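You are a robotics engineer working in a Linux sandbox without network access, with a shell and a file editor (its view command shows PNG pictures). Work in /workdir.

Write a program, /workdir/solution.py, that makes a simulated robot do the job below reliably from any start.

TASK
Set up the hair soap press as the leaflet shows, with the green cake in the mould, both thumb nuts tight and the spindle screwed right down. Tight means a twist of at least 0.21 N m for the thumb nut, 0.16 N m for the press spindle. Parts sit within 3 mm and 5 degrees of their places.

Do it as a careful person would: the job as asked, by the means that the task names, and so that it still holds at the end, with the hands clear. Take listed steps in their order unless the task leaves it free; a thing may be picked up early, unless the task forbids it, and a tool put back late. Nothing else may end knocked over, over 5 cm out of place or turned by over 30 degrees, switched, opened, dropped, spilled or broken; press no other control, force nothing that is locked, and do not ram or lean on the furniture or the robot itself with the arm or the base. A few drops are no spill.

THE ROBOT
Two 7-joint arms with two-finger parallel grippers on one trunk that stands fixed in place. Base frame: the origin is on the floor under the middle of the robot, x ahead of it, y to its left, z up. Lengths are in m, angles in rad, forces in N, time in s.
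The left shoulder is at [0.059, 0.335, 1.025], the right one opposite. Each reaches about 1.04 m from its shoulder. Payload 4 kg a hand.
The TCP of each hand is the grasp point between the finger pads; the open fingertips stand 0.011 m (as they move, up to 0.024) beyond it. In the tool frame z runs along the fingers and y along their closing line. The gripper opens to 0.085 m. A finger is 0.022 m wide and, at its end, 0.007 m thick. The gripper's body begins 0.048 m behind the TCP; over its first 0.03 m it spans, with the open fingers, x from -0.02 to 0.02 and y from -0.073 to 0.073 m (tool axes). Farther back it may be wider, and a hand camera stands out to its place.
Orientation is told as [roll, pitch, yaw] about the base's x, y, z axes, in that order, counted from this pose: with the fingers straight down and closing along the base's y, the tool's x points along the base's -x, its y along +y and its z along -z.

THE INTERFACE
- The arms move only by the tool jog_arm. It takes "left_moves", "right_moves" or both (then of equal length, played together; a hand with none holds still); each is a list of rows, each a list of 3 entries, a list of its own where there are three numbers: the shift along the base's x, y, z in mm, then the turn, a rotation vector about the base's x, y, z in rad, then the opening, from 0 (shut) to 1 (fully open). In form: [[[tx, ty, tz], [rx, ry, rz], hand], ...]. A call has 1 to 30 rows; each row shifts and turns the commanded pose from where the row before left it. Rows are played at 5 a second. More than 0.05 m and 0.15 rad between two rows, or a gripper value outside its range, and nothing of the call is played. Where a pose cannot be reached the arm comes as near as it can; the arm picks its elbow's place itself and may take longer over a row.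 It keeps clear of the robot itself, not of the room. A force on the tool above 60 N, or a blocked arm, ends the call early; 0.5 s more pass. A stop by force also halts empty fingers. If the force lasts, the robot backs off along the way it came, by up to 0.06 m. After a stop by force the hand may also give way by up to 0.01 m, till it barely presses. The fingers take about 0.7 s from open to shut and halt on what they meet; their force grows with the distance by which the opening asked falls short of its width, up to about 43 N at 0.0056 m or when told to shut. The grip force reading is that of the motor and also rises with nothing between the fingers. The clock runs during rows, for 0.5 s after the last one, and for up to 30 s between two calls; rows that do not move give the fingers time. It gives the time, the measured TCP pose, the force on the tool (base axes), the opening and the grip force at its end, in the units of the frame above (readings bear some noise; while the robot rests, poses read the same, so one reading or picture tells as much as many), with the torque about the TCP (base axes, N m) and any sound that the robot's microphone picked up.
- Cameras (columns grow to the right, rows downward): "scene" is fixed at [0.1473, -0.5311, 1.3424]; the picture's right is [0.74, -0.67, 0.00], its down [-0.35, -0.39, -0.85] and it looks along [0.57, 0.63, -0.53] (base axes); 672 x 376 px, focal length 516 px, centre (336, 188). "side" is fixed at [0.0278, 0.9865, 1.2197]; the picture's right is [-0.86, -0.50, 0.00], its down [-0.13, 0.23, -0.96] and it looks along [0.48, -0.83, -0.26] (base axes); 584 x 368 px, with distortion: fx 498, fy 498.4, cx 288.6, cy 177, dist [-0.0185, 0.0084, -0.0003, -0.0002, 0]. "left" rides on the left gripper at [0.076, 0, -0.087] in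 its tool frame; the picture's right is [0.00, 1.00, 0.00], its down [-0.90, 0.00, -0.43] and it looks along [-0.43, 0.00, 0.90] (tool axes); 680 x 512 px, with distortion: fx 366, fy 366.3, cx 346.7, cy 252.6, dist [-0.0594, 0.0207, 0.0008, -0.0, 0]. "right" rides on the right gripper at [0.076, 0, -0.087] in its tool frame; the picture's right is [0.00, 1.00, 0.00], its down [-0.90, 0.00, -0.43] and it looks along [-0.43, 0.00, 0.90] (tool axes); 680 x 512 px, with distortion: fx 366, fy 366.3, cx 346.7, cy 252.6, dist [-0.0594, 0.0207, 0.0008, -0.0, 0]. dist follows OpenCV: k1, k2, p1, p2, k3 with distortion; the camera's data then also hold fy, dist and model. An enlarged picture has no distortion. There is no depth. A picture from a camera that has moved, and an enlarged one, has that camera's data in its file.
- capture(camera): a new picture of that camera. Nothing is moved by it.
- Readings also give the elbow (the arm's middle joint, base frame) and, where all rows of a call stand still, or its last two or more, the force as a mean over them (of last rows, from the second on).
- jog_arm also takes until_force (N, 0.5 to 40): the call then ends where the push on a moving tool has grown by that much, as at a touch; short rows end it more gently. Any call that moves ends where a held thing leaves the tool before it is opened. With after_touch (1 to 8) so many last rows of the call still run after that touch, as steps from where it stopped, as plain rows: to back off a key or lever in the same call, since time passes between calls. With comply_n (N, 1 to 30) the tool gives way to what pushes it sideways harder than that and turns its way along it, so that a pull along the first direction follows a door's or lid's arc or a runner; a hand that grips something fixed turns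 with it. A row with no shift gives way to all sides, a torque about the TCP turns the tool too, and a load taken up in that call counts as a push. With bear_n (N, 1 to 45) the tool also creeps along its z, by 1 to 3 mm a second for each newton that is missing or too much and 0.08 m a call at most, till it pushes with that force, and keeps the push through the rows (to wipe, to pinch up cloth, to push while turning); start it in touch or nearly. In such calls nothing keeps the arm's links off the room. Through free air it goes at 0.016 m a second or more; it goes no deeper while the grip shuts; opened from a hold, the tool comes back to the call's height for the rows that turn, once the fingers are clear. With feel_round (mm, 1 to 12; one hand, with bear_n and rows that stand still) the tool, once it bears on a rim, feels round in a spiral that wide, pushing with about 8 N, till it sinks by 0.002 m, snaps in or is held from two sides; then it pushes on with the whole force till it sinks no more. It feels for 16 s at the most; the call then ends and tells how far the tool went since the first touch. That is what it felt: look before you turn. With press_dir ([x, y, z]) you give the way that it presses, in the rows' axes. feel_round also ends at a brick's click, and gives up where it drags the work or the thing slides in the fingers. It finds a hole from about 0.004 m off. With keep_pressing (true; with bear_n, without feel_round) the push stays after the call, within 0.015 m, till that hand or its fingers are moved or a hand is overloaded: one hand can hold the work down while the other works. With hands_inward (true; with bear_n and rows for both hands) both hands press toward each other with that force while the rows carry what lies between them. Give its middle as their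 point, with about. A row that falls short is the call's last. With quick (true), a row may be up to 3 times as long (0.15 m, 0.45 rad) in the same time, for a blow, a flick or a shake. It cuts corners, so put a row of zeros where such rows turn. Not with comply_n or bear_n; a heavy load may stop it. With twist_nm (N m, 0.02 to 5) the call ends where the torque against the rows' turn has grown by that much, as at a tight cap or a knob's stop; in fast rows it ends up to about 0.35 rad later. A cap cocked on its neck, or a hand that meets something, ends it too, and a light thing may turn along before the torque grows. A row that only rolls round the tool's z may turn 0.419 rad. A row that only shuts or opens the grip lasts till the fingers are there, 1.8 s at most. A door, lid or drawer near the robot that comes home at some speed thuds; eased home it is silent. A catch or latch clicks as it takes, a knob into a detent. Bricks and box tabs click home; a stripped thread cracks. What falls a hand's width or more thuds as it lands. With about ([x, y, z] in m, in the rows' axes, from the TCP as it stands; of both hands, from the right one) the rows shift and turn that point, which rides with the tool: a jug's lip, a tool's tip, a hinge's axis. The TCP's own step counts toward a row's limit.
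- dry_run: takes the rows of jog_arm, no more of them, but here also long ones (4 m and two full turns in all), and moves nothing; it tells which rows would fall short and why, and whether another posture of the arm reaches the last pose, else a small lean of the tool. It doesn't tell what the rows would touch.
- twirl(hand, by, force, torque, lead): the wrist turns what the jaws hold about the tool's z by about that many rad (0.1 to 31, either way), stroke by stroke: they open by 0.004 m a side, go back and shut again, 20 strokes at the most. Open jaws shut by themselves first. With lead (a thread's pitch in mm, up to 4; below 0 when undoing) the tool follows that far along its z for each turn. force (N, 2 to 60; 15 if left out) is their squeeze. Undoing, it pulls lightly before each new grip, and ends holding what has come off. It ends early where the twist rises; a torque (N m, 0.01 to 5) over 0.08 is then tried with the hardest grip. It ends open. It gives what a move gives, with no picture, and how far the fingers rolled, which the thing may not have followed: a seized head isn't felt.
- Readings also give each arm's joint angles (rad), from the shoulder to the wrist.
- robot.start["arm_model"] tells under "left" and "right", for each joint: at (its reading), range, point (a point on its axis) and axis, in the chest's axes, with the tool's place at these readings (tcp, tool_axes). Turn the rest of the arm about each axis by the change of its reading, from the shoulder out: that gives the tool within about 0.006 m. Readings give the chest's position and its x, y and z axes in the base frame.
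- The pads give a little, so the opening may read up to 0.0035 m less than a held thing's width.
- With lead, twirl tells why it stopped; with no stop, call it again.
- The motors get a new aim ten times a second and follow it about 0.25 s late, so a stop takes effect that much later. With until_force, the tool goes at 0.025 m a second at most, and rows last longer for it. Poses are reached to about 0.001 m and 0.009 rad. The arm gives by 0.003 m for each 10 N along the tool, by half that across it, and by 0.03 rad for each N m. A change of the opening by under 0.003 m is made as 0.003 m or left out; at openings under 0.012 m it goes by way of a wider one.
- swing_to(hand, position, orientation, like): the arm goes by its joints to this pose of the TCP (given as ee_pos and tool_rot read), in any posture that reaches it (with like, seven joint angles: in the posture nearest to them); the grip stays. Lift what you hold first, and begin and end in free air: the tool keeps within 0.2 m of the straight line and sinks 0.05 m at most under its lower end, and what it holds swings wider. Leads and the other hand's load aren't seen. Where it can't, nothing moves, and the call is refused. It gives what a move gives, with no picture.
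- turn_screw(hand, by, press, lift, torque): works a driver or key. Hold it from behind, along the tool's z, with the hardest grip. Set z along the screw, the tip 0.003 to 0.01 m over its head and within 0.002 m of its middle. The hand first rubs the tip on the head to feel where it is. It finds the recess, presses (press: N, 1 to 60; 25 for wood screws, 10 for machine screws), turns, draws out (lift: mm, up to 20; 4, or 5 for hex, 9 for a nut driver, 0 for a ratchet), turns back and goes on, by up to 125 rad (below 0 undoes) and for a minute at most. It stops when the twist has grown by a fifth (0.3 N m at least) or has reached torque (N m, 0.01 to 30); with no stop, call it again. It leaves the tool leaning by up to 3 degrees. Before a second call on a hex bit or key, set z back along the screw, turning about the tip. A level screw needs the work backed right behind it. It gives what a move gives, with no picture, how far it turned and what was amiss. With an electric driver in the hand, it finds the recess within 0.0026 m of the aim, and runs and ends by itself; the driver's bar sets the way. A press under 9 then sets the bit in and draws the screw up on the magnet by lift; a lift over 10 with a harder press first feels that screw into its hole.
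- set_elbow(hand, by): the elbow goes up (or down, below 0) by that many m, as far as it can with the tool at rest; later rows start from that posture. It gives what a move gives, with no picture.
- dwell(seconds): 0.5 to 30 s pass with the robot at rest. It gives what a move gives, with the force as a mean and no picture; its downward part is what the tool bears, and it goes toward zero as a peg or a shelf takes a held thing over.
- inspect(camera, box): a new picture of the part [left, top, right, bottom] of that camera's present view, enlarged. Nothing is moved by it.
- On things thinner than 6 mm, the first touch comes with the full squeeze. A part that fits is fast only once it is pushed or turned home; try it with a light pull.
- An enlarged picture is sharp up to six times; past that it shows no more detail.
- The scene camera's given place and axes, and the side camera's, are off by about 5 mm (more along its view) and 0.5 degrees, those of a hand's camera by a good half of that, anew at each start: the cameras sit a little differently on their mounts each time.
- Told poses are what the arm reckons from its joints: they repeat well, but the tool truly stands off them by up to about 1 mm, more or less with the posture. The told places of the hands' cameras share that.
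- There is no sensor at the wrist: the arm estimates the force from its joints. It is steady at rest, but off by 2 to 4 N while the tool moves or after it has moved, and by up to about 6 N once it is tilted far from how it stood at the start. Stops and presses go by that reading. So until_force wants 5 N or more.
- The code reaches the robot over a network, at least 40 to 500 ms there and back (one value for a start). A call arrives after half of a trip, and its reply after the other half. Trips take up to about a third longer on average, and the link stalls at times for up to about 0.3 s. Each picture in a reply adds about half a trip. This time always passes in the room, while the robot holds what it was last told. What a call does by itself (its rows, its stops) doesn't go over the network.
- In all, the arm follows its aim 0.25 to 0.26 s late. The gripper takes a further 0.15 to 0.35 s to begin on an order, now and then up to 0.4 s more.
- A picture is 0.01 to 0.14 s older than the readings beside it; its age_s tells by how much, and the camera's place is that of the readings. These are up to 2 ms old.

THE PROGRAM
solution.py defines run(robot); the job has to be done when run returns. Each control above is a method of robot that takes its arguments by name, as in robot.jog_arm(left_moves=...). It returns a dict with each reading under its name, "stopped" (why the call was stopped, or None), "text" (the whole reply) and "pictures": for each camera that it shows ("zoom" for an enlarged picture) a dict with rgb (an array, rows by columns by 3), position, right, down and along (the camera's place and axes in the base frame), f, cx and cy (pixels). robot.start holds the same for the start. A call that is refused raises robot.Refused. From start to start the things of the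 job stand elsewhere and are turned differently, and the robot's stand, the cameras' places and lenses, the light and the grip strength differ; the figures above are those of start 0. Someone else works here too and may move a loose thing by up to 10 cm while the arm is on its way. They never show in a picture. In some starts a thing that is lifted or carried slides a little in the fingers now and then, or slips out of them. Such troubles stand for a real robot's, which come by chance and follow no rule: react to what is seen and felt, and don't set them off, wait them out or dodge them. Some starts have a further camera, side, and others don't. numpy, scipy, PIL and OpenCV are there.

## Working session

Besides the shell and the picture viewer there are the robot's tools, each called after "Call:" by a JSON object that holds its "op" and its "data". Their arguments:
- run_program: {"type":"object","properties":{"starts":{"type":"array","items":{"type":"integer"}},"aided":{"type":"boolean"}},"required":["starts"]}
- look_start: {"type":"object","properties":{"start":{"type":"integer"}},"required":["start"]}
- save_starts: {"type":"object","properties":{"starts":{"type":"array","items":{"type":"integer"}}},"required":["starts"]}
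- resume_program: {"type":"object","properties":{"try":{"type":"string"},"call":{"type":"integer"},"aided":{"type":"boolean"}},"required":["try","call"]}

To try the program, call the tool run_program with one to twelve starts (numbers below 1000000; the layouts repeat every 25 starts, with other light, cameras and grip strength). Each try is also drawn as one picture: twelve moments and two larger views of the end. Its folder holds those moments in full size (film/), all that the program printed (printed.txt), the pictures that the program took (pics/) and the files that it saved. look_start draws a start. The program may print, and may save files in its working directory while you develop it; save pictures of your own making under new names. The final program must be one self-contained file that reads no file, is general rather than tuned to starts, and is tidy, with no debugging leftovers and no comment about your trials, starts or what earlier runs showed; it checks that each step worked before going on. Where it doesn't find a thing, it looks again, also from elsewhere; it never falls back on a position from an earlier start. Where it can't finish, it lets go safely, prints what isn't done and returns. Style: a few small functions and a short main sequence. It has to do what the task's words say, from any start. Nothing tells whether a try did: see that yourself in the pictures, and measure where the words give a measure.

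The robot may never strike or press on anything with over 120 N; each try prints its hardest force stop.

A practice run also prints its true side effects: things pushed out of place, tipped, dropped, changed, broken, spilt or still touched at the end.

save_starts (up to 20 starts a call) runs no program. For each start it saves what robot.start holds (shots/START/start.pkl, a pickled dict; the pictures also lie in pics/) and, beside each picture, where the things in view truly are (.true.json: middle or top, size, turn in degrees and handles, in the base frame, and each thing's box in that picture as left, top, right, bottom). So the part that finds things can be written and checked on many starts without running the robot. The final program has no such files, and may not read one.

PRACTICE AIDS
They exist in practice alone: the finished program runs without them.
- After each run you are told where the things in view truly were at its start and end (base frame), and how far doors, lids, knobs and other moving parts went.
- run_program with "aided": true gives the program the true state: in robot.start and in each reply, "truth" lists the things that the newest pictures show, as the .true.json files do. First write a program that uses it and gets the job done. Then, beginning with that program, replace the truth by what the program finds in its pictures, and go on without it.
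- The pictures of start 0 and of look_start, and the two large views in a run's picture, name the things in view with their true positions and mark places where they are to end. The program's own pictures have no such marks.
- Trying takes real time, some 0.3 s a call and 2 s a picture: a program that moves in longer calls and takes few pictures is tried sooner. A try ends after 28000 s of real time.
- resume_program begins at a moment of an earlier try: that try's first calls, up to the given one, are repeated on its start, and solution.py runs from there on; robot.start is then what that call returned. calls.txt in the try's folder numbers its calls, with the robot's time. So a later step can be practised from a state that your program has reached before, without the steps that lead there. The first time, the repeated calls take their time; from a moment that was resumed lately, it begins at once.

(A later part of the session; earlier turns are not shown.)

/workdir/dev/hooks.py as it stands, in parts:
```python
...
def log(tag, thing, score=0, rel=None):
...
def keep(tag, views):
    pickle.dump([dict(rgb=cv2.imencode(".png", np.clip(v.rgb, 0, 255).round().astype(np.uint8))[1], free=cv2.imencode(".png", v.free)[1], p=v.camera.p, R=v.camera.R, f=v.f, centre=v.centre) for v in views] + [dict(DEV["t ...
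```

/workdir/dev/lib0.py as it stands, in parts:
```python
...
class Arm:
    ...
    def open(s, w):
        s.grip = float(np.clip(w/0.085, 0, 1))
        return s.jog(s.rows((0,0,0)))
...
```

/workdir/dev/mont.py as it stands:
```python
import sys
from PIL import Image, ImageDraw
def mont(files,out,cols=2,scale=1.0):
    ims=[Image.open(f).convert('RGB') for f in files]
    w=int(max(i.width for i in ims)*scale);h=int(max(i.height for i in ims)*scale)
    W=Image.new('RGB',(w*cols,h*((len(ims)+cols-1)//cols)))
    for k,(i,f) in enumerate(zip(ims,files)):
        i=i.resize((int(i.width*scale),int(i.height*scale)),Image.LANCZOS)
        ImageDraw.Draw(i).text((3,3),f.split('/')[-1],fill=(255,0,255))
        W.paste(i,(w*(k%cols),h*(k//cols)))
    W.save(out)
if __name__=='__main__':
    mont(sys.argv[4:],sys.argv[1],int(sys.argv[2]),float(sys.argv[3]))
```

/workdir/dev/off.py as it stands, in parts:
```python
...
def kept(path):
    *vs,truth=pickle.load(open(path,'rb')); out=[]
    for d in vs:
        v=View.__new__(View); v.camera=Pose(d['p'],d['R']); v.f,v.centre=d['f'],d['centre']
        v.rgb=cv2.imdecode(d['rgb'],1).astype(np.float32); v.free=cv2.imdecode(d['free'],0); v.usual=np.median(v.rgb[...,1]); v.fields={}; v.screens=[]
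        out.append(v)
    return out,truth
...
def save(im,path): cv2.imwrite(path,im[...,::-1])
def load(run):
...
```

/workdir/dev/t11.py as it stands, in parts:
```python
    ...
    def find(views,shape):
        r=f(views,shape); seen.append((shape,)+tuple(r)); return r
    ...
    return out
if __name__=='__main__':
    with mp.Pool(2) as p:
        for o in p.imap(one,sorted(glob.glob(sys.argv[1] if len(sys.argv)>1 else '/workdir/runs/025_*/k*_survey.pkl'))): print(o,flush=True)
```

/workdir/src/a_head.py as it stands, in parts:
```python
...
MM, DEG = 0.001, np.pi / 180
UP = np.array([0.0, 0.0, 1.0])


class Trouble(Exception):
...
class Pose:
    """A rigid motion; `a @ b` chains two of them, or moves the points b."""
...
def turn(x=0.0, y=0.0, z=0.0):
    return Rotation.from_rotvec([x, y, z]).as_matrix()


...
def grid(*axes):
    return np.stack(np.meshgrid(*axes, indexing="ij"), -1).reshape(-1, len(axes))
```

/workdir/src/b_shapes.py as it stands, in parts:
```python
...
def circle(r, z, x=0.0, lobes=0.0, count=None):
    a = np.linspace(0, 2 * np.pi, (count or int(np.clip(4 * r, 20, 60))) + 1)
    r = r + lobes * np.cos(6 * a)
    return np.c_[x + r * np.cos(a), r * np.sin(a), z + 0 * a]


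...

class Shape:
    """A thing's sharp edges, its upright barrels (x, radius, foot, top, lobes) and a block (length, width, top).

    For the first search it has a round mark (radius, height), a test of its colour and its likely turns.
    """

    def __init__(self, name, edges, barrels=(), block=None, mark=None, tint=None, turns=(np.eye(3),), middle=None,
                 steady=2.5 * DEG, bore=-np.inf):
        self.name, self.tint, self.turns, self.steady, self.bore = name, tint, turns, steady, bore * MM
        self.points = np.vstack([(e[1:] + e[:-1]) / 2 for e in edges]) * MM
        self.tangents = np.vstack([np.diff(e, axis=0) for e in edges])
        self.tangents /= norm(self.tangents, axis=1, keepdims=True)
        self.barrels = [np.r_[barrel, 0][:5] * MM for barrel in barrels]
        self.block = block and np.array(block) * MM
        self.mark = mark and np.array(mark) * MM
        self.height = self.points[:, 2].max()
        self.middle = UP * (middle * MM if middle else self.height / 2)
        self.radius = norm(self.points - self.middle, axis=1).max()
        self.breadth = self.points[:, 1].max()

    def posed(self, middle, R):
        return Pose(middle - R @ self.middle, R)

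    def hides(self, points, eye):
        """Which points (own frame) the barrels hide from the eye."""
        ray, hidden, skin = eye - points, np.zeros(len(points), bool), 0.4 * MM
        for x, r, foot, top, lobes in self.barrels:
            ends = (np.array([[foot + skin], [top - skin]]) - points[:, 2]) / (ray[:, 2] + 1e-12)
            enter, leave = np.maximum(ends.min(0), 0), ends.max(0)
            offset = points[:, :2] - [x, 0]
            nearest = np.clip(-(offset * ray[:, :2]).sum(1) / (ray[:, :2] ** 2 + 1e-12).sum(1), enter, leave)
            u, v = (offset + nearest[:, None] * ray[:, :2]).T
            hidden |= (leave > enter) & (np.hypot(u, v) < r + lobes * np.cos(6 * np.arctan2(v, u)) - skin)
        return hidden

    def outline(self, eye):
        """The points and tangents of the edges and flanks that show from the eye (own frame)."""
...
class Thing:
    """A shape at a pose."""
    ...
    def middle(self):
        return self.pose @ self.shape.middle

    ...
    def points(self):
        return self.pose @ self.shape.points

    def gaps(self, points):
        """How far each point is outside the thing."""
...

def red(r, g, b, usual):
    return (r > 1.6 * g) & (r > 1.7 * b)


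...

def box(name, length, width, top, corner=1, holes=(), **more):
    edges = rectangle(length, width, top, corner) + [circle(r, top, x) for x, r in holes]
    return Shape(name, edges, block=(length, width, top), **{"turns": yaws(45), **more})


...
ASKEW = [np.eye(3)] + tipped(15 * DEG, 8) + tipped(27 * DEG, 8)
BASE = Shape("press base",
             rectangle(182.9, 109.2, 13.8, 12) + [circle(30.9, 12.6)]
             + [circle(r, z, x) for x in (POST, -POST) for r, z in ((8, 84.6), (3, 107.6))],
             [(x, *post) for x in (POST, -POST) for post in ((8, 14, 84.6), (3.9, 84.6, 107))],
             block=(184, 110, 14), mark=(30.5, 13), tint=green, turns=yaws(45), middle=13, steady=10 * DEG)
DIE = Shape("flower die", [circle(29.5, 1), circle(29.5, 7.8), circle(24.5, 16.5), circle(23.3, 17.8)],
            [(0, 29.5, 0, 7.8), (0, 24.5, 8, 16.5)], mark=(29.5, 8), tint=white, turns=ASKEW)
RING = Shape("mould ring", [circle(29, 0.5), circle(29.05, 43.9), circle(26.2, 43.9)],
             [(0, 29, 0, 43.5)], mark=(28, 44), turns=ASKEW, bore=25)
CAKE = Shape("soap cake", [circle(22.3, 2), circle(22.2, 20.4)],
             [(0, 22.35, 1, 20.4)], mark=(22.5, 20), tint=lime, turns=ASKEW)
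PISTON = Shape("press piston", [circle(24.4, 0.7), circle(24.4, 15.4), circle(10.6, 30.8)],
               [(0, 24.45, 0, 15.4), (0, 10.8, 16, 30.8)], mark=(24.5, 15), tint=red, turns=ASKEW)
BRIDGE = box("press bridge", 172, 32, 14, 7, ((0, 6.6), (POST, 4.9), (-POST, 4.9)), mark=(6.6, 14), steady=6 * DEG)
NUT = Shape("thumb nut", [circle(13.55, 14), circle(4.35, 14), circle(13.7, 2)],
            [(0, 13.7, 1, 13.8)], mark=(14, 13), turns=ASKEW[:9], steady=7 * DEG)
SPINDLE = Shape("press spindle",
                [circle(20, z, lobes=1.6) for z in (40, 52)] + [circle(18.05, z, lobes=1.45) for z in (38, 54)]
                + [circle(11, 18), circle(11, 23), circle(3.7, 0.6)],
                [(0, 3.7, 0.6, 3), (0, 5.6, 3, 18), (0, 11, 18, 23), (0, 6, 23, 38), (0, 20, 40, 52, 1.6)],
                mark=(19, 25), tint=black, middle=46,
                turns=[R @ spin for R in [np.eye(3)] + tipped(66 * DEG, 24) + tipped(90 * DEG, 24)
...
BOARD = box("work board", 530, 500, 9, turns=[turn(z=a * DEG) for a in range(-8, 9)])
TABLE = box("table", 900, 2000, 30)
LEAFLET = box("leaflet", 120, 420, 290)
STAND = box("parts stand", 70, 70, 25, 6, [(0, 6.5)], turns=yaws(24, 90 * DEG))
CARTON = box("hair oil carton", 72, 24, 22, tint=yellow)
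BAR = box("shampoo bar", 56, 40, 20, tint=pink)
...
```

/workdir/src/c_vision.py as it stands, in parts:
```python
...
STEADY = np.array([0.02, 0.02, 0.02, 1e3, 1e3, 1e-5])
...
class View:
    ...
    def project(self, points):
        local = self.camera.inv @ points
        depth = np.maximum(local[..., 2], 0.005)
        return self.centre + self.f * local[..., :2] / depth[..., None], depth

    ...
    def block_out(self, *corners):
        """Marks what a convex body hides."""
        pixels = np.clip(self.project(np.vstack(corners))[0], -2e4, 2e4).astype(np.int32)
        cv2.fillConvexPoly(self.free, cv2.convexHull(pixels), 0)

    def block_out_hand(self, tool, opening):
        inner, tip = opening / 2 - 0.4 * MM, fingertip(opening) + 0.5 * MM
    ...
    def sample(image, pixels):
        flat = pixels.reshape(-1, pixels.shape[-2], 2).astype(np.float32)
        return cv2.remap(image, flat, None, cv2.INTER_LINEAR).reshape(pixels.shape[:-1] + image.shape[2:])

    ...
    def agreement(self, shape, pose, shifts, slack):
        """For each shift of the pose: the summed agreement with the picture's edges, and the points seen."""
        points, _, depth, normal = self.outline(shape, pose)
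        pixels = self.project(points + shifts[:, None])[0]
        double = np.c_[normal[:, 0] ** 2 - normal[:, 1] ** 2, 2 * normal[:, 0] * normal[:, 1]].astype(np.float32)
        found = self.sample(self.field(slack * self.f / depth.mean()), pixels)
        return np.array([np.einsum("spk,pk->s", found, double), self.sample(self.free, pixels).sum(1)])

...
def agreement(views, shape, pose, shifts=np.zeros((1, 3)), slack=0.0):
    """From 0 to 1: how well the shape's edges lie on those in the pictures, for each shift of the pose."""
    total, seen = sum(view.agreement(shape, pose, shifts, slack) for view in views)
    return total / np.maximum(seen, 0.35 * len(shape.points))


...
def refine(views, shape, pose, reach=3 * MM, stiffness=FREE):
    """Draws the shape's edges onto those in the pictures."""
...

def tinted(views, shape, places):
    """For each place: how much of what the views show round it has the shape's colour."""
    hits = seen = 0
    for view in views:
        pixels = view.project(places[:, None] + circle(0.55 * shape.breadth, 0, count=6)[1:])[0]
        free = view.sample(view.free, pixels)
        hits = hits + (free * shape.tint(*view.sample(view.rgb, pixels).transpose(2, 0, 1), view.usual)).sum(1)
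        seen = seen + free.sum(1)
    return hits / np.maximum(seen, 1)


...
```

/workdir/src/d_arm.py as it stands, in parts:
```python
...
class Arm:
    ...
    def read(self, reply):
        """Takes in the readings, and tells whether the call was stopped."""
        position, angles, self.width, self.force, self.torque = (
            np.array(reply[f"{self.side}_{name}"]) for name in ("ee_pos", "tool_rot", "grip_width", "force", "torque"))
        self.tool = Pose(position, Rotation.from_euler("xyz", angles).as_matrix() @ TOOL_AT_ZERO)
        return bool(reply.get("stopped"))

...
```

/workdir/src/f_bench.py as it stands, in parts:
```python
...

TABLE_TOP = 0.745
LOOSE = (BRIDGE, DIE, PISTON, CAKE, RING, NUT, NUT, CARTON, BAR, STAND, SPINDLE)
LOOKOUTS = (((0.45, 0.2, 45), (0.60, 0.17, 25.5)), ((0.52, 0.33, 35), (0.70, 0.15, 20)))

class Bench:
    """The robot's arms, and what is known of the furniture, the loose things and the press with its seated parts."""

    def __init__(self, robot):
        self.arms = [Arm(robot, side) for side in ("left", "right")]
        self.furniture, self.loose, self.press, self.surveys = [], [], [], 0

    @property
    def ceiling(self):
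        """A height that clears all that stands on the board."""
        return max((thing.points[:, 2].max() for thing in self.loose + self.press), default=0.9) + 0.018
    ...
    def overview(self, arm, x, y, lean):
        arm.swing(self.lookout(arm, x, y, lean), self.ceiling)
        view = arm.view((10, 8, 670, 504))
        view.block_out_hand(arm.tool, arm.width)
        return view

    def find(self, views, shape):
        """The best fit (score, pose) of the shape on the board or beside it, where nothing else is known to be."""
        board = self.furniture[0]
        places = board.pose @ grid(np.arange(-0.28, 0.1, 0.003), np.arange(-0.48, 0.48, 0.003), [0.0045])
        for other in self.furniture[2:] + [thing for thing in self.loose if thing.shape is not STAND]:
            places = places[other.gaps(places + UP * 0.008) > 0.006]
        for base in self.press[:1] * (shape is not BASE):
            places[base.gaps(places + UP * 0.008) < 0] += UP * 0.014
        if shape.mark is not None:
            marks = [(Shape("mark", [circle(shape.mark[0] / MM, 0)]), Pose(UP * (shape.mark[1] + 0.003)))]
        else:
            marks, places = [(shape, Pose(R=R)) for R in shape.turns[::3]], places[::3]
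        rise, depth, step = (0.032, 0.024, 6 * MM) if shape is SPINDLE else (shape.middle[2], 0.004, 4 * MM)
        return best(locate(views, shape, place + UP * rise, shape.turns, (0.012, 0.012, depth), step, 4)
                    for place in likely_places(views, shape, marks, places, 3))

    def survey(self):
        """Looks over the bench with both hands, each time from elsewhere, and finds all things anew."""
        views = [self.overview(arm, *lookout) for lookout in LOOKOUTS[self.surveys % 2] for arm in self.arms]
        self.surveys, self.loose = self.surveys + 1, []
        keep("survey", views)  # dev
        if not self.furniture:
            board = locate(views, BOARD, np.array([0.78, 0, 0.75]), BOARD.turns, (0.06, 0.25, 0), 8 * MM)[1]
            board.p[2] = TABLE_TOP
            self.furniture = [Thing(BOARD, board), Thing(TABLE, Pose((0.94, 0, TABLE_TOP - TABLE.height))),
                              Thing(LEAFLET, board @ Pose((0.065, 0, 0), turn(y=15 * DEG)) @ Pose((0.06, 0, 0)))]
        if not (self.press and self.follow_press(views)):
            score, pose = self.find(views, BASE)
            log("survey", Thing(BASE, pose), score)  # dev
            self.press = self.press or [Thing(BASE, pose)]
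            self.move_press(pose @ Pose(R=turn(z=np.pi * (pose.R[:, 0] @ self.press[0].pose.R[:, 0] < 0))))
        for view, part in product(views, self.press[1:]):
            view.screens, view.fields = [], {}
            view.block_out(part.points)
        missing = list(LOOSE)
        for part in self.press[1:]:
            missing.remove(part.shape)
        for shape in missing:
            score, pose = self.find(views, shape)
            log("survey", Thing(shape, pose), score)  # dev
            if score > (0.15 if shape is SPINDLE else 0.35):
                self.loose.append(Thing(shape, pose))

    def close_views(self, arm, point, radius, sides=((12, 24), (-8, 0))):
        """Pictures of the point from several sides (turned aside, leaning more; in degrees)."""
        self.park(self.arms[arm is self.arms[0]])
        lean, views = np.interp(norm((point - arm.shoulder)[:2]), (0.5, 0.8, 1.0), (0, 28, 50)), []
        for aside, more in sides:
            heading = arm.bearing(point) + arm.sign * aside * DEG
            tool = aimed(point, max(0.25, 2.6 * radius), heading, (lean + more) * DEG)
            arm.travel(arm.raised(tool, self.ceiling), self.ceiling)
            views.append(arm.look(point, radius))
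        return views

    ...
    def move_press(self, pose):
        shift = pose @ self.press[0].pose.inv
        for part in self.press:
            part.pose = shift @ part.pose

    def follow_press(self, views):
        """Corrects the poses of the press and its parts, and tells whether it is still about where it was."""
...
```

View /tmp/m.png

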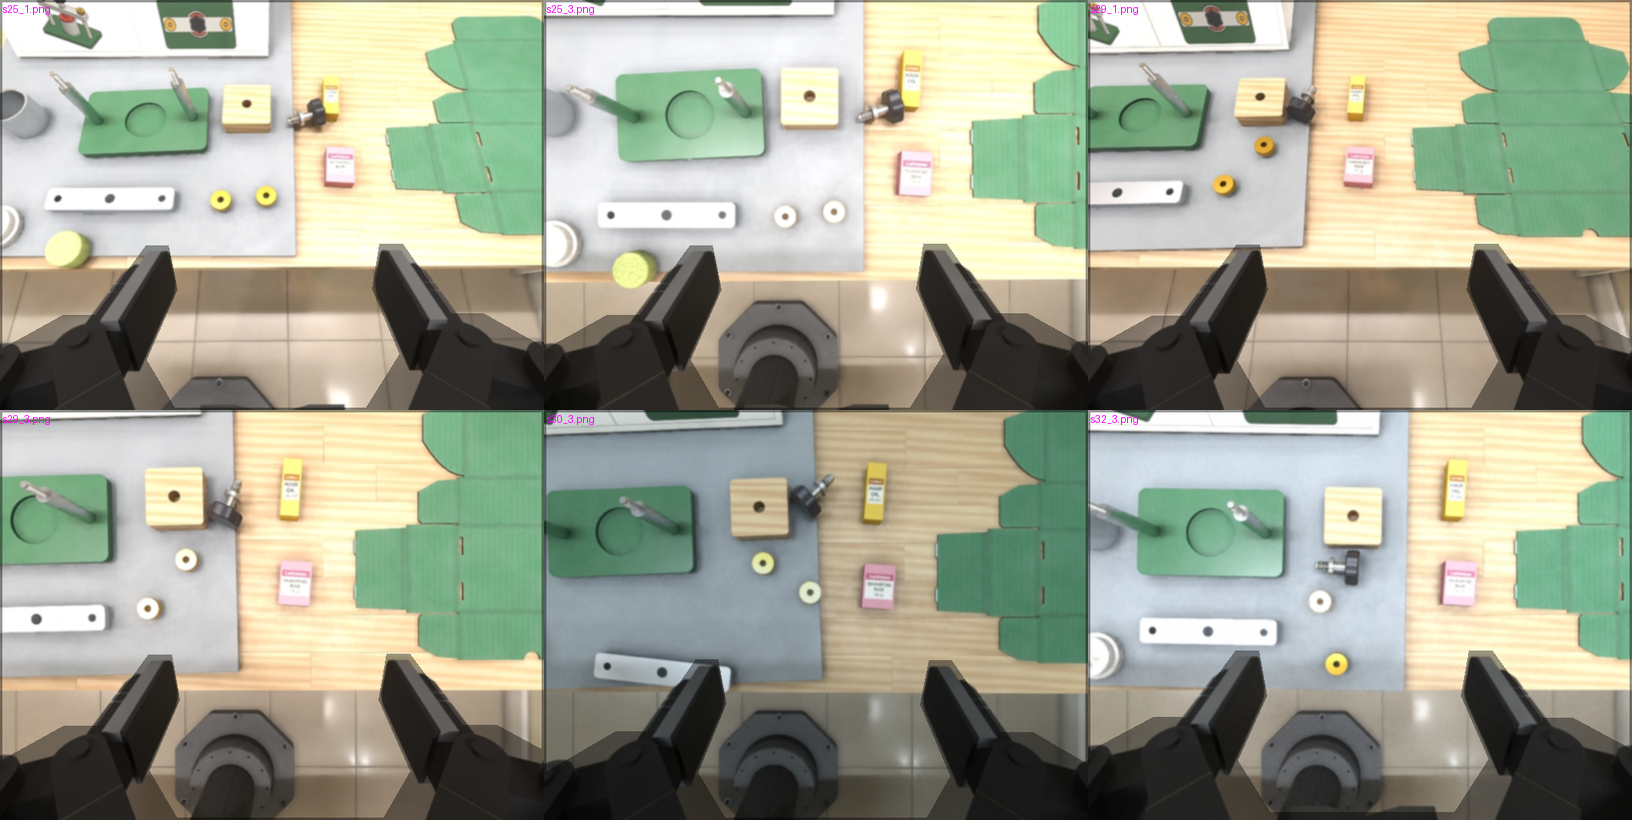

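```bash
cd /workdir && python3 - <<'E'
p='src/b_shapes.py'; s=open(p).read()
s=s.replace('''        self.breadth = self.points[:, 1].max()
''','''        self.breadth = self.points[:, 1].max()
        self.spots = (grid((-0.4, 0.4), (-0.25, 0.25), [1]) * self.block if block
                      else self.middle + circle(0.55 * self.breadth, 0, count=6)[1:])
''')
s=s.replace('''            hidden |= (leave > enter) & (np.hypot(u, v) < r + lobes * np.cos(6 * np.arctan2(v, u)) - skin)
        return hidden
''','''            hidden |= (leave > enter) & (np.hypot(u, v) < r + lobes * np.cos(6 * np.arctan2(v, u)) - skin)
        exits = points + ray * (self.height - points[:, 2:]) / (ray[:, 2:] + 1e-12)
        return hidden & (np.maximum(norm(points[:, :2], axis=1) - skin, norm(exits[:, :2], axis=1) + skin) > self.bore)
''')
s=s.replace('''NUT = Shape("thumb nut", [circle(13.55, 14), circle(4.35, 14), circle(13.7, 2)],
            [(0, 13.7, 1, 13.8)], mark=(14, 13), turns=ASKEW[:9], steady=7 * DEG)''','''NUT = Shape("thumb nut", [circle(13.55, 14), circle(4.35, 14), circle(13.7, 2), circle(4.35, 0, count=40)],
            [(0, 13.7, 1, 13.8)], mark=(14, 13), turns=ASKEW[:9], steady=7 * DEG, bore=4.35)''')
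open(p,'w').write(s)

p='src/c_vision.py'; s=open(p).read()
a=s.index('def tinted(')
s=s[:a]+'''def tinted(views, shape, pose, shifts=np.zeros((1, 3))):
    """From 0 to 1: how much of what the views show of the shape has its colour, for each shift of the pose."""
    hits = seen = 0
    for view in views:
        pixels = view.project(pose @ shape.spots + shifts[:, None])[0]
        free = view.sample(view.free, pixels)
        hits = hits + (free * shape.tint(*view.sample(view.rgb, pixels).transpose(2, 0, 1), view.usual)).sum(1)
        seen = seen + free.sum(1)
    return hits / np.maximum(seen, 1)


def likeness(views, shape, pose, shifts=np.zeros((1, 3)), slack=0.0):
    """The agreement of the edges, lessened where the colour is wrong."""
    return agreement(views, shape, pose, shifts, slack) * (0.4 + 0.6 * tinted(views, shape, pose, shifts))


def settle(views, shape, pose, reach=3 * MM):
    """The refined pose with its score; what stands nearly upright is taken to stand upright."""
    pose = refine(views, shape, pose, reach)
    if pose.tilt < shape.steady:
        upright = shape.posed(pose @ shape.middle, turn(*np.cross(pose.axis, UP)) @ pose.R)
        pose = refine(views, shape, upright, MM, STEADY)
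    return likeness(views, shape, pose)[0], pose


def best(fits):
    return max(fits, key=lambda fit: fit[0])


def lattice(spread, step):
    return grid(*(np.arange(-round(s / step), round(s / step) + 1) * step for s in spread))


def locate(views, shape, middle, turns, spread, step, tries=6):
    """The best fit (score, pose) of the shape with its middle within `spread` (x, y, z) of a point."""
    shifts, guesses = lattice(spread, step), []
    for R in turns:
        scores = likeness(views, shape, shape.posed(middle, R), shifts, 0.45 * step)
        guesses.append((scores.max(), shape.posed(middle + shifts[scores.argmax()], R)))
    guesses.sort(key=lambda guess: -guess[0])
    return best(settle(views, shape, pose, step) for _, pose in guesses[:tries])


def likely_places(views, shape, places, count):
    """The places (on the bench) over which the shape's mark, or else its outline, and its colour show best."""
    def merit(some):
        if shape.mark is None:
            return np.max([likeness(views, shape, Pose(some[0], R), some - some[0], 2 * MM) for R in shape.turns[::3]], 0)
        mark, shifts = Shape("mark", [circle(shape.mark[0] / MM, 0)]), some - some[0] + UP * (shape.mark[1] + 0.003)
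        return (agreement(views, mark, Pose(some[0]), shifts, 2 * MM)
                + tinted(views, shape, Pose(some[0] - shape.middle), shifts))

    merits, found = np.concatenate([merit(some) for some in np.array_split(places, len(places) // 3000 + 1)]), []
    for _ in range(count):
        found.append(places[merits.argmax()])
        merits[norm(places - found[-1], axis=1) < 0.022] = -1
    return found
'''
open(p,'w').write(s)
p='src/b_shapes.py'; s=open(p).read()
s=s.replace("mark=None, tint=None,","mark=None, tint=anyhow,")
a=s.index('def red(r'); b=s.index('def box(name')
cols=s[a:b]; s=s[:a]+s[b:]
s=s.replace('class Shape:','def anyhow(r, g, b, usual):\n    return g >= 0\n\n\n'+cols+'class Shape:')
open(p,'w').write(s)

p='src/f_bench.py'; s=open(p).read()
a=s.index('        board = self.furniture[0]\n        places'); b=s.index('    def survey(self)')
s=s[:a]+'''        others = self.furniture[2:] + [thing for thing in self.loose + self.press[1:] if thing.shape is not STAND]

        def vacant(points, margin):
            return (points[:, 0] > TABLE_EDGE) & np.all([other.gaps(points) > margin for other in others], axis=0)

        step = 3 * MM if shape.mark is not None else 5 * MM
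        places = self.furniture[0].pose @ grid(np.arange(-0.3, 0.1, step), np.arange(-0.48, 0.48, step), [0.0045])
        for base in self.press[:1] * (shape is not BASE):
            places[base.gaps(places + UP * 0.008) < 0] += UP * 0.014
        places = places[vacant(places + UP * 0.008, 0.008)]
        rise, depth, step = (0.032, 0.024, 6 * MM) if shape is SPINDLE else (shape.middle[2], 0.004, 4 * MM)
        fits = [locate(views, shape, place + UP * rise, shape.turns, (0.012, 0.012, depth), step, 4)
                for place in likely_places(views, shape, places, 3)]
        return best((score * vacant(pose @ [shape.middle], 0.004)[0], pose) for score, pose in fits)

'''+s[b:]
s=s.replace("TABLE_TOP = 0.745","TABLE_TOP, TABLE_EDGE = 0.745, 0.495")
s=s.replace("LOOSE = (BRIDGE, DIE, PISTON, CAKE, RING, NUT, NUT, CARTON, BAR, STAND, SPINDLE)","LOOSE = (BRIDGE, DIE, PISTON, CAKE, RING, NUT, NUT, STAND, BAR, CARTON, SPINDLE)")
open(p,'w').write(s)
E
cd dev; export OMP_NUM_THREADS=1 OPENBLAS_NUM_THREADS=1; time python3 t11.py
```

```text
start25 k000 32s board [-15.   1.]  base 0.12[109@798,-73] brid 0.86 die 0.68 pist 0.68 cake 0.71 ring 0.71<8> nut 0.78 nut 0.76 stan 0.79 bar 0.36[10@628,-288] cart 0.42 spin 0.32[639@489,355]<-18>
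start25 k001 33s board [1. 1.]  base 0.15[97@786,-69] brid 0.88 die 0.72 pist 0.68 cake 0.75 ring 0.74 nut 0.75 nut 0.73 stan 0.81 bar 0.54 cart 0.47 spin 0.28[426@711,183]<-90>
start26 k000 34s board [1. 1.]  base 0.10[115@801,-102] brid 0.87 die 0.74 pist 0.72 cake 0.78 ring 0.71 nut 0.80<12> nut 0.76 stan 0.84 bar 0.79 cart 0.75 spin 0.35[22@678,-194]<-65>
start26 k001 34s board [2. 2.]  base 0.11[464@568,-468] brid 0.87 die 0.70 pist 0.72 cake 0.76 ring 0.76 nut 0.80<14> nut 0.76 stan 0.86 bar 0.79 cart 0.78 spin 0.39
start27 k000 35s board [-1.  2.]  base 0.12[98@808,-58] brid 0.86 die 0.76 pist 0.72 cake 0.70 ring 0.77 nut 0.78<10> nut 0.76 stan 0.82 bar 0.78 cart 0.75 spin 0.33
start27 k001 33s board [-25.   1.]  base 0.15[85@794,-53] brid 0.86 die 0.78 pist 0.71 cake 0.72<9> ring 0.73 nut 0.75 nut 0.73 stan 0.81 bar 0.77 cart 0.76 spin 0.37[297@554,76]<-81>
start28 k000 33s board [0. 1.]  base 0.13[97@777,85] brid 0.87 die 0.71 pist 0.63 cake 0.80 ring 0.69 nut 0.78 nut 0.75 stan 0.83 bar 0.78 cart 0.72 spin 0.47
start28 k001 33s board [2. 1.]  base 0.09[97@790,-28] brid 0.83 die 0.72 pist 0.69 cake 0.79 ring 0.73 nut 0.78 nut 0.75 stan 0.80 bar 0.79 cart 0.77 spin 0.44
start29 k000 36s board [-0.  1.]  base 0.12[100@801,83] brid 0.87 die 0.75 pist 0.67 cake 0.60 ring 0.69 nut 0.76 nut 0.75 stan 0.83 bar 0.79 cart 0.69 spin 0.38
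start29 k001 34s board [2. 1.]  base 0.08[498@633,-354] brid 0.88 die 0.56 pist 0.70 cake 0.66 ring 0.76 nut 0.79 nut 0.79<9> stan 0.83 bar 0.78 cart 0.74 spin 0.22[397@721,286]<-86>
start30 k000 31s board [-1.  1.]  base 0.10[99@790,34] brid 0.75 die 0.70 pist 0.63 cake 0.78<10> ring 0.72<9> nut 0.72 nut 0.72<8> stan 0.78 bar 0.80 cart 0.74 spin 0.32[323@490,-347]
start30 k001 34s board [-0.  1.]  base 0.14[102@778,15] brid 0.82 die 0.81 pist 0.66 cake 0.84[7@558,299] ring 0.78 nut 0.77<10> nut 0.74<9> stan 0.83 bar 0.77 cart 0.76 spin 0.27[402@703,238]<-84>
start31 k000 31s board [1. 0.]  base 0.09[110@791,44] brid 0.88 die 0.76 pist 0.67 cake 0.78 ring 0.69 nut 0.78 nut 0.76<13> stan 0.85 bar 0.78 cart 0.75 spin 0.54
start31 k001 31s board [1. 1.]  base 0.13[452@572,-457] brid 0.83 die 0.80 pist 0.61 cake 0.78 ring 0.75 nut 0.82<10> nut 0.76 stan 0.86 bar 0.71 cart 0.77 spin 0.43
start32 k000 27s board [1. 2.]  base 0.10[101@784,-34] brid 0.86 die 0.74 pist 0.67 cake 0.74 ring 0.67<8> nut 0.77 nut 0.75 stan 0.84 bar 0.43 cart 0.49 spin 0.37[514@487,350]
start32 k001 27s board [0. 2.]  base 0.13[503@578,-462] brid 0.86 die 0.76 pist 0.69 cake 0.76 ring 0.75 nut 0.76 nut 0.75 stan 0.86 bar 0.50 cart 0.49 spin 0.20[36@657,-148]<-87>
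start34 k000 27s board [-1.  2.]  base 0.13[154@609,183] brid 0.87 die 0.75 pist 0.66 cake 0.63 ring 0.74 nut 0.78 nut 0.76 stan 0.85 bar 0.79 cart 0.77 spin 0.27
start34 k001 27s board [1. 2.]  base 0.10[151@612,183] brid 0.87 die 0.79 pist 0.69 cake 0.67 ring 0.77 nut 0.80<9> nut 0.77 stan 0.86 bar 0.80 cart 0.79 spin 0.30
start35 k000 26s board [-1. -0.]  base 0.09[98@801,0] brid 0.89 die 0.79 pist 0.68 cake 0.76 ring 0.69<9> nut 0.76 nut 0.75<9> stan 0.47 bar 0.78 cart 0.73 spin 0.67
start35 k001 27s board [ 1. -0.]  base 0.12[464@541,-497] brid 0.87 die 0.80 pist 0.70 cake 0.72 ring 0.75 nut 0.86[7@554,-310]<9> nut 0.82<12> stan 0.56 bar 0.80 cart 0.77 spin 0.25[457@513,150]<63>
start36 k000 26s board [-8.  1.]  base 0.12[98@804,109] brid 0.87 die 0.72 pist 0.64 cake 0.66 ring 0.67 nut 0.76 nut 0.74 stan 0.80 bar 0.79 cart 0.76 spin 0.51
start36 k001 26s board [-7. -1.]  base 0.08[104@818,102] brid 0.78 die 0.77 pist 0.57<13> cake 0.73 ring 0.70<11> nut 0.79 nut 0.75 stan 0.85 bar 0.77 cart 0.79 spin 0.44
start37 k000 27s board [2. 0.]  base 0.57 brid 0.87 die 0.73 pist 0.71 cake 0.66 ring 0.67 nut 0.80<11> nut 0.78<10> stan 0.45[6@740,-248] bar 0.79 cart 0.72 spin 0.67
start37 k001 27s board [2. 1.]  base 0.54 brid 0.87 die 0.79 pist 0.72 cake 0.67 ring 0.68 nut 0.81<12> nut 0.78<16> stan 0.54 bar 0.79 cart 0.76 spin 0.34[254@512,-159]<63>
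real	6m11.830s
user	12m9.136s
sys	0m3.803s
```

```bash
cd /workdir && python3 - <<'E'
p='src/b_shapes.py'; s=open(p).read()
s=s.replace("* self.block if block\n","* self.block if not mark and block\n")
open(p,'w').write(s)
E
cd dev; cat > t13.py <<'E'
from off import *
import multiprocessing as mp, os
cv2.setNumThreads(1)
S={s.name:s for s in list(globals().values()) if isinstance(s,Shape)}
def bench_for(path):
    views,truth=kept(path); c='/tmp/cache_'+path.replace('/','_')
    b=Bench.__new__(Bench); b.furniture,b.loose,b.press,b.surveys=[],[],[],0
    if not os.path.exists(c):
        b.arms=[0,1]; it=iter(views); b.overview=lambda *a:next(it)
        f=b.find; b.find=lambda v,s:(0,Pose()) if s is SPINDLE else f(v,s); b.survey(); b.find=f
        pickle.dump([[(t.shape.name,t.pose.p,t.pose.R) for t in L] for L in (b.furniture,b.loose,b.press)],open(c,'wb'))
    b.furniture,b.loose,b.press=[[Thing(S[n],Pose(p,R)) for n,p,R in L] for L in pickle.load(open(c,'rb'))]
    return b,views,truth
def true_fit(views,t):
    fits=[]
    for R in SPINDLE.turns:
        if abs(Pose(R=R).tilt/DEG-t['tilt'])<13:
            P=Pose(t['centre']-R@(UP*.027),R); fits.append((likeness(views,SPINDLE,P,slack=1.5*MM)[0],P))
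    fits.sort(key=lambda f:-f[0])
    return best(settle(views,SPINDLE,P,3*MM) for _,P in fits[:5])
def one(path):
    b,views,truth=bench_for(path); t=truth['press spindle'][0]; t0=time.process_time()
    s,P=true_fit(views,t)
    sc,Q=b.find(views,SPINDLE)
    f=lambda P:'e %.2f c %.2f'%(agreement(views,SPINDLE,P)[0],tinted(views,SPINDLE,P)[0])
    return '%s %s %.0fs tilt %d | true %.2f %s err %.0f tilt %.0f | found %.2f %s err %.0f at %s tilt %.0f'%(path.split('/')[-2][4:],path.split('/')[-1][:4],time.process_time()-t0,t['tilt'],s,f(P),norm(P@(UP*.027)-t['centre'])/MM,P.tilt/DEG,sc,f(Q),norm(Q@(UP*.027)-t['centre'])/MM,np.round(Q@SPINDLE.middle/MM),Q.tilt/DEG)
if __name__=='__main__':
    with mp.Pool(2) as p:
        for o in p.imap(one,sorted(glob.glob('/workdir/runs/025_*/k*_survey.pkl'))): print(o,flush=True)
E
export OMP_NUM_THREADS=1 OPENBLAS_NUM_THREADS=1; time python3 t13.py
```

```text
start25 k000 7s tilt 90 | true 0.25 e 0.28 c 0.83 err 1 tilt 90 | found 0.32 e 0.80 c 0.00 err 639 at [502. 369. 763.] tilt 72
start25 k001 7s tilt 90 | true 0.30 e 0.33 c 0.83 err 1 tilt 90 | found 0.28 e 0.37 c 0.58 err 426 at [711. 183. 807.] tilt 0
start26 k000 7s tilt 65 | true 0.35 e 0.35 c 1.00 err 1 tilt 65 | found 0.35 e 0.35 c 1.00 err 22 at [ 678. -195.  775.] tilt 0
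start26 k001 7s tilt 65 | true 0.39 e 0.39 c 1.00 err 2 tilt 66 | found 0.39 e 0.39 c 1.00 err 2 at [ 681. -195.  776.] tilt 66
start27 k000 7s tilt 90 | true 0.33 e 0.36 c 0.83 err 1 tilt 90 | found 0.33 e 0.37 c 0.83 err 1 at [ 697. -192.  776.] tilt 90
start27 k001 7s tilt 90 | true 0.29 e 0.36 c 0.67 err 2 tilt 90 | found 0.37 e 0.37 c 1.00 err 297 at [558.  75. 800.] tilt 9
start28 k000 7s tilt 66 | true 0.47 e 0.50 c 0.92 err 1 tilt 66 | found 0.47 e 0.50 c 0.92 err 2 at [ 730. -260.  768.] tilt 66
start28 k001 7s tilt 66 | true 0.44 e 0.49 c 0.83 err 1 tilt 66 | found 0.44 e 0.49 c 0.83 err 1 at [ 731. -261.  768.] tilt 66
start29 k000 7s tilt 90 | true 0.38 e 0.42 c 0.83 err 2 tilt 90 | found 0.38 e 0.42 c 0.83 err 2 at [ 721. -103.  775.] tilt 90
start29 k001 7s tilt 90 | true 0.28 e 0.34 c 0.72 err 2 tilt 90 | found 0.22 e 0.37 c 0.33 err 397 at [720. 286. 790.] tilt 4
start30 k000 6s tilt 90 | true 0.27 e 0.30 c 0.83 err 1 tilt 89 | found 0.32 e 0.32 c 1.00 err 323 at [ 508. -355.  761.] tilt 92
start30 k001 7s tilt 90 | true 0.26 e 0.30 c 0.78 err 1 tilt 89 | found 0.27 e 0.42 c 0.42 err 402 at [702. 238. 787.] tilt 6
start31 k000 7s tilt 66 | true 0.54 e 0.54 c 1.00 err 2 tilt 65 | found 0.54 e 0.54 c 1.00 err 2 at [ 648. -197.  778.] tilt 66
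start31 k001 7s tilt 66 | true 0.43 e 0.43 c 1.00 err 2 tilt 66 | found 0.43 e 0.43 c 1.00 err 2 at [ 648. -197.  778.] tilt 66
start32 k000 7s tilt 90 | true 0.29 e 0.34 c 0.75 err 1 tilt 89 | found 0.37 e 0.37 c 1.00 err 514 at [505. 357. 771.] tilt 93
start32 k001 7s tilt 90 | true 0.35 e 0.37 c 0.89 err 1 tilt 90 | found 0.20 e 0.24 c 0.72 err 36 at [ 659. -149.  760.] tilt 3
start34 k000 6s tilt 90 | true 0.27 e 0.31 c 0.80 err 2 tilt 90 | found 0.27 e 0.31 c 0.80 err 2 at [ 800. -212.  775.] tilt 90
start34 k001 6s tilt 90 | true 0.30 e 0.44 c 0.50 err 2 tilt 90 | found 0.30 e 0.43 c 0.50 err 2 at [ 801. -212.  774.] tilt 89
start35 k000 7s tilt 0 | true 0.68 e 0.68 c 1.00 err 1 tilt 0 | found 0.67 e 0.67 c 1.00 err 1 at [ 739. -246.  807.] tilt 0
start35 k001 6s tilt 0 | true 0.52 e 0.74 c 0.50 err 1 tilt 0 | found 0.25 e 0.31 c 0.70 err 457 at [497. 150. 755.] tilt 63
start36 k000 7s tilt 66 | true 0.51 e 0.51 c 1.00 err 1 tilt 66 | found 0.51 e 0.51 c 1.00 err 1 at [ 753. -255.  767.] tilt 66
start36 k001 7s tilt 66 | true 0.44 e 0.49 c 0.83 err 1 tilt 66 | found 0.44 e 0.49 c 0.83 err 1 at [ 752. -255.  767.] tilt 66
start37 k000 6s tilt 0 | true 0.67 e 0.67 c 1.00 err 1 tilt 0 | found 0.67 e 0.67 c 1.00 err 1 at [ 746. -249.  806.] tilt 0
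start37 k001 6s tilt 0 | true 0.51 e 0.73 c 0.50 err 2 tilt 0 | found 0.34 e 0.34 c 1.00 err 254 at [ 495. -159.  755.] tilt 63
real	4m47.094s
user	9m24.542s
sys	0m3.855s
```

```bash
cd /workdir && python3 - <<'E'
p='src/c_vision.py'; s=open(p).read()
s=s.replace('''    """The agreement of the edges, lessened where the colour is wrong."""
    return agreement(views, shape, pose, shifts, slack) * (0.4 + 0.6 * tinted(views, shape, pose, shifts))
''','''    """The agreement of the edges, lessened where the colour is wrong, and none below the table's top."""
    above = (pose @ shape.points)[:, 2].min() + shifts[:, 2] > TABLE_TOP - 0.008
    return above * agreement(views, shape, pose, shifts, slack) * (0.4 + 0.6 * tinted(views, shape, pose, shifts))
''')
s=s.replace('''        cv2.fillConvexPoly(self.free, cv2.convexHull(pixels), 0)
''','''        cv2.fillConvexPoly(self.free, cv2.convexHull(pixels), 0)
        self.fields = {}
''')
open(p,'w').write(s)
p='src/a_head.py'; s=open(p).read()
s=s.replace("UP = np.array([0.0, 0.0, 1.0])\n","UP = np.array([0.0, 0.0, 1.0])\nTABLE_TOP, TABLE_EDGE = 0.745, 0.49\n")
open(p,'w').write(s)
p='src/f_bench.py'; s=open(p).read()
s=s.replace("TABLE_TOP, TABLE_EDGE = 0.745, 0.495\n","")
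a=s.index('    def find(self'); b=s.index('    def close_views(')
s=s[:a]+'''    def find(self, views, shape):
        """The best fit (score, pose) of the shape on the board or beside it."""
        step = 5 * MM if shape.mark is None else 3 * MM
        places = grid(np.arange(TABLE_EDGE + 0.01, 0.88, step), np.arange(-0.48, 0.48, step), [TABLE_TOP + 0.0045])
        places[:, 1] += self.furniture[0].pose.p[1]
        for thing in self.loose + self.press:
            if thing.shape in (BASE, STAND) and thing.shape is not shape:
                places[thing.gaps(places + UP * 0.008) < 0] += UP * thing.shape.block[2]
        rise, depth, step = (0.026, 0.012, 6 * MM) if shape is SPINDLE else (shape.middle[2], 0.004, 4 * MM)
        return best(locate(views, shape, place + UP * rise, shape.turns, (0.012, 0.012, depth), step, 4)
                    for place in likely_places(views, shape, places, 3))

    def survey(self):
        """Looks over the bench with both hands, each time from elsewhere, and finds all things anew."""
        views = [self.overview(arm, *lookout) for lookout in LOOKOUTS[self.surveys % 2] for arm in self.arms]
        self.surveys, self.loose = self.surveys + 1, []
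        keep("survey", views)  # dev
        if not self.furniture:
            board = locate(views, BOARD, np.array([0.78, 0, 0.75]), BOARD.turns, (0.06, 0.25, 0), 8 * MM)[1]
            board.p[2] = TABLE_TOP
            self.furniture = [Thing(BOARD, board), Thing(TABLE, Pose((0.94, 0, TABLE_TOP - TABLE.height))),
                              Thing(LEAFLET, board @ Pose((0.065, 0, 0), turn(y=15 * DEG)) @ Pose((0.06, 0, 0)))]
        for view in views:
            view.block_out(grid((0.3, TABLE_EDGE + 0.003), (-0.8, 0.8), [TABLE_TOP]))
        if not (self.press and self.follow_press(views)):
            score, pose = self.find(views, BASE)
            log("survey", Thing(BASE, pose), score)  # dev
            self.press = self.press or [Thing(BASE, pose)]
            self.move_press(pose @ Pose(R=turn(z=np.pi * (pose.R[:, 0] @ self.press[0].pose.R[:, 0] < 0))))
        missing = list(LOOSE)
        for part in self.press[1:]:
            missing.remove(part.shape)
            block_out(views, part)
        for shape in missing:
            score, pose = self.find(views, shape)
            log("survey", Thing(shape, pose), score)  # dev
            if score > (0.15 if shape is SPINDLE else 0.3):
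                self.loose.append(Thing(shape, pose))
                if shape is not STAND:
                    block_out(views, self.loose[-1])

'''+s[b:]
s=s.replace('''

class Bench:''','''

def block_out(views, thing):
    for view in views:
        view.screens = []
        view.block_out(thing.middle + 1.06 * (thing.points - thing.middle))


class Bench:''')
open(p,'w').write(s)
E
cd dev; export OMP_NUM_THREADS=1 OPENBLAS_NUM_THREADS=1; time python3 t11.py
```

```text
start25 k000 23s board [-15.   1.]  base 0.61 brid 0.86 die 0.68 pist 0.68 cake 0.71 ring 0.71<8> nut 0.76 nut 0.75 stan 0.79 bar 0.36[10@627,-288] cart 0.42 spin 0.32[245@492,-341]
start25 k001 23s board [1. 1.]  base 0.60 brid 0.88 die 0.72 pist 0.68 cake 0.74 ring 0.74 nut 0.75 nut 0.74<13> stan 0.81 bar 0.54 cart 0.47 spin 0.24[212@854,-81]<-25>
start26 k000 22s board [1. 1.]  base 0.59 brid 0.87 die 0.74 pist 0.72 cake 0.78 ring 0.71 nut 0.80<11> nut 0.76 stan 0.84 bar 0.79 cart 0.75 spin 0.38[567@487,345]<27>
start26 k001 22s board [2. 2.]  base 0.58 brid 0.87 die 0.70 pist 0.72 cake 0.76 ring 0.76 nut 0.80<13> nut 0.76 stan 0.86 bar 0.79 cart 0.78 spin 0.39
start27 k000 22s board [-1.  2.]  base 0.57 brid 0.86 die 0.76 pist 0.72 cake 0.70 ring 0.77 nut 0.78 nut 0.76 stan 0.82 bar 0.78 cart 0.75 spin 0.33
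start27 k001 22s board [-25.   1.]  base 0.60 brid 0.86 die 0.78 pist 0.71 cake 0.72<9> ring 0.73 nut 0.75 nut 0.73 stan 0.81 bar 0.77 cart 0.76 spin 0.24[259@902,-66]<-26>
start28 k000 25s board [0. 1.]  base 0.62 brid 0.87 die 0.70 pist 0.63 cake 0.81 ring 0.69 nut 0.78 nut 0.75<10> stan 0.83 bar 0.78 cart 0.72 spin 0.45
start28 k001 24s board [2. 1.]  base 0.59 brid 0.83 die 0.72 pist 0.69 cake 0.79 ring 0.73 nut 0.78 nut 0.74 stan 0.80 bar 0.79 cart 0.77 spin 0.43
start29 k000 25s board [-0.  1.]  base 0.61 brid 0.87 die 0.75 pist 0.67 cake 0.60 ring 0.70<12> nut 0.76 nut 0.75 stan 0.83 bar 0.79 cart 0.37[399@588,175] spin 0.38
start29 k001 27s board [2. 1.]  base 0.63 brid 0.88 die 0.54 pist 0.70 cake 0.66 ring 0.76 nut 0.79<9> nut 0.79 stan 0.83 bar 0.78 cart 0.74 spin 0.25[5@737,-112]
start30 k000 23s board [-1.  1.]  base 0.52 brid 0.75 die 0.70 pist 0.63 cake 0.78<10> ring 0.72<9> nut 0.73 nut 0.72<8> stan 0.78 bar 0.80 cart 0.74 spin 0.60[303@490,-13]
start30 k001 23s board [-0.  1.]  base 0.61 brid 0.80 die 0.81 pist 0.66 cake 0.84[7@558,299] ring 0.78[5@704,247]<13> nut 0.77 nut 0.74<9> stan 0.83 bar 0.77 cart 0.76 spin 0.35[332@498,51]
start31 k000 23s board [1. 0.]  base 0.59 brid 0.88 die 0.76 pist 0.67 cake 0.77 ring 0.68 nut 0.78 nut 0.77<17> stan 0.85 bar 0.78 cart 0.75 spin 0.54
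start31 k001 23s board [1. 1.]  base 0.60 brid 0.83 die 0.80 pist 0.61 cake 0.78 ring 0.75 nut 0.82<10> nut 0.76 stan 0.86 bar 0.79 cart 0.77 spin 0.43
start32 k000 24s board [1. 2.]  base 0.62 brid 0.86 die 0.74 pist 0.67 cake 0.74 ring 0.68<8> nut 0.77 nut 0.75 stan 0.84 bar 0.43 cart 0.49 spin 0.36[517@486,352]
start32 k001 25s board [0. 2.]  base 0.61 brid 0.86 die 0.76 pist 0.69 cake 0.76 ring 0.74 nut 0.76 nut 0.75 stan 0.86 bar 0.50 cart 0.49 spin 0.19[45@650,-177]<-24>
start34 k000 26s board [-1.  2.]  base 0.59 brid 0.87 die 0.75 pist 0.66 cake 0.62 ring 0.74 nut 0.78 nut 0.76 stan 0.85 bar 0.79 cart 0.77 spin 0.37[356@488,-346]
start34 k001 27s board [1. 2.]  base 0.68 brid 0.87 die 0.79 pist 0.69 cake 0.67 ring 0.77 nut 0.80<9> nut 0.77 stan 0.86 bar 0.80 cart 0.79 spin 0.46[331@482,-170]
start35 k000 27s board [-1. -0.]  base 0.56 brid 0.89 die 0.79 pist 0.68 cake 0.76 ring 0.69 nut 0.80<9> nut 0.75<9> stan 0.47 bar 0.78 cart 0.73 spin 0.67
start35 k001 27s board [ 1. -0.]  base 0.63 brid 0.87 die 0.80 pist 0.70 cake 0.72 ring 0.75 nut 0.86[7@554,-310]<9> nut 0.82<13> stan 0.56 bar 0.80 cart 0.77 spin 0.52
start36 k000 26s board [-8.  1.]  base 0.58 brid 0.87 die 0.72 pist 0.64 cake 0.67 ring 0.67 nut 0.75 nut 0.74 stan 0.80 bar 0.79 cart 0.75 spin 0.50
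start36 k001 27s board [-7. -1.]  base 0.57 brid 0.78 die 0.77 pist 0.57 cake 0.73 ring 0.70<11> nut 0.79 nut 0.75 stan 0.85 bar 0.77 cart 0.79 spin 0.44
start37 k000 29s board [2. 0.]  base 0.61 brid 0.87 die 0.73 pist 0.71 cake 0.67 ring 0.67 nut 0.80<13> nut 0.79<9> stan 0.45[6@739,-248] bar 0.79 cart 0.72 spin 0.67
start37 k001 28s board [2. 1.]  base 0.57 brid 0.87 die 0.79 pist 0.72 cake 0.67 ring 0.68 nut 0.81<12> nut 0.81<13> stan 0.54 bar 0.79 cart 0.76 spin 0.45[496@484,172]<67>
real	5m1.370s
user	9m47.413s
sys	0m5.762s
```

```bash
cd /workdir/dev && cat > t12.py <<'E'
from off import *
for s,k in ((25,0),(30,0),(37,1)):
    views,truth=kept(f'/workdir/runs/025_start{s}/k00{k}_survey.pkl')
    for i in (1,3):
        v=views[i]; v.block_out(grid((0.3, TABLE_EDGE + 0.003), (-0.8, 0.8), [TABLE_TOP]))
        save(np.clip(v.rgb*(0.4+0.6*v.free[...,None])+(1-v.free[...,None])*np.array([60,0,0]),0,255).astype(np.uint8),f'/tmp/s{s}_{i}.png')
E
python3 t12.py; python3 mont.py /tmp/m.png 3 0.7 /tmp/s25_1.png /tmp/s30_1.png /tmp/s37_1.png /tmp/s25_3.png /tmp/s30_3.png /tmp/s37_3.png
```

```text
(no output)
```

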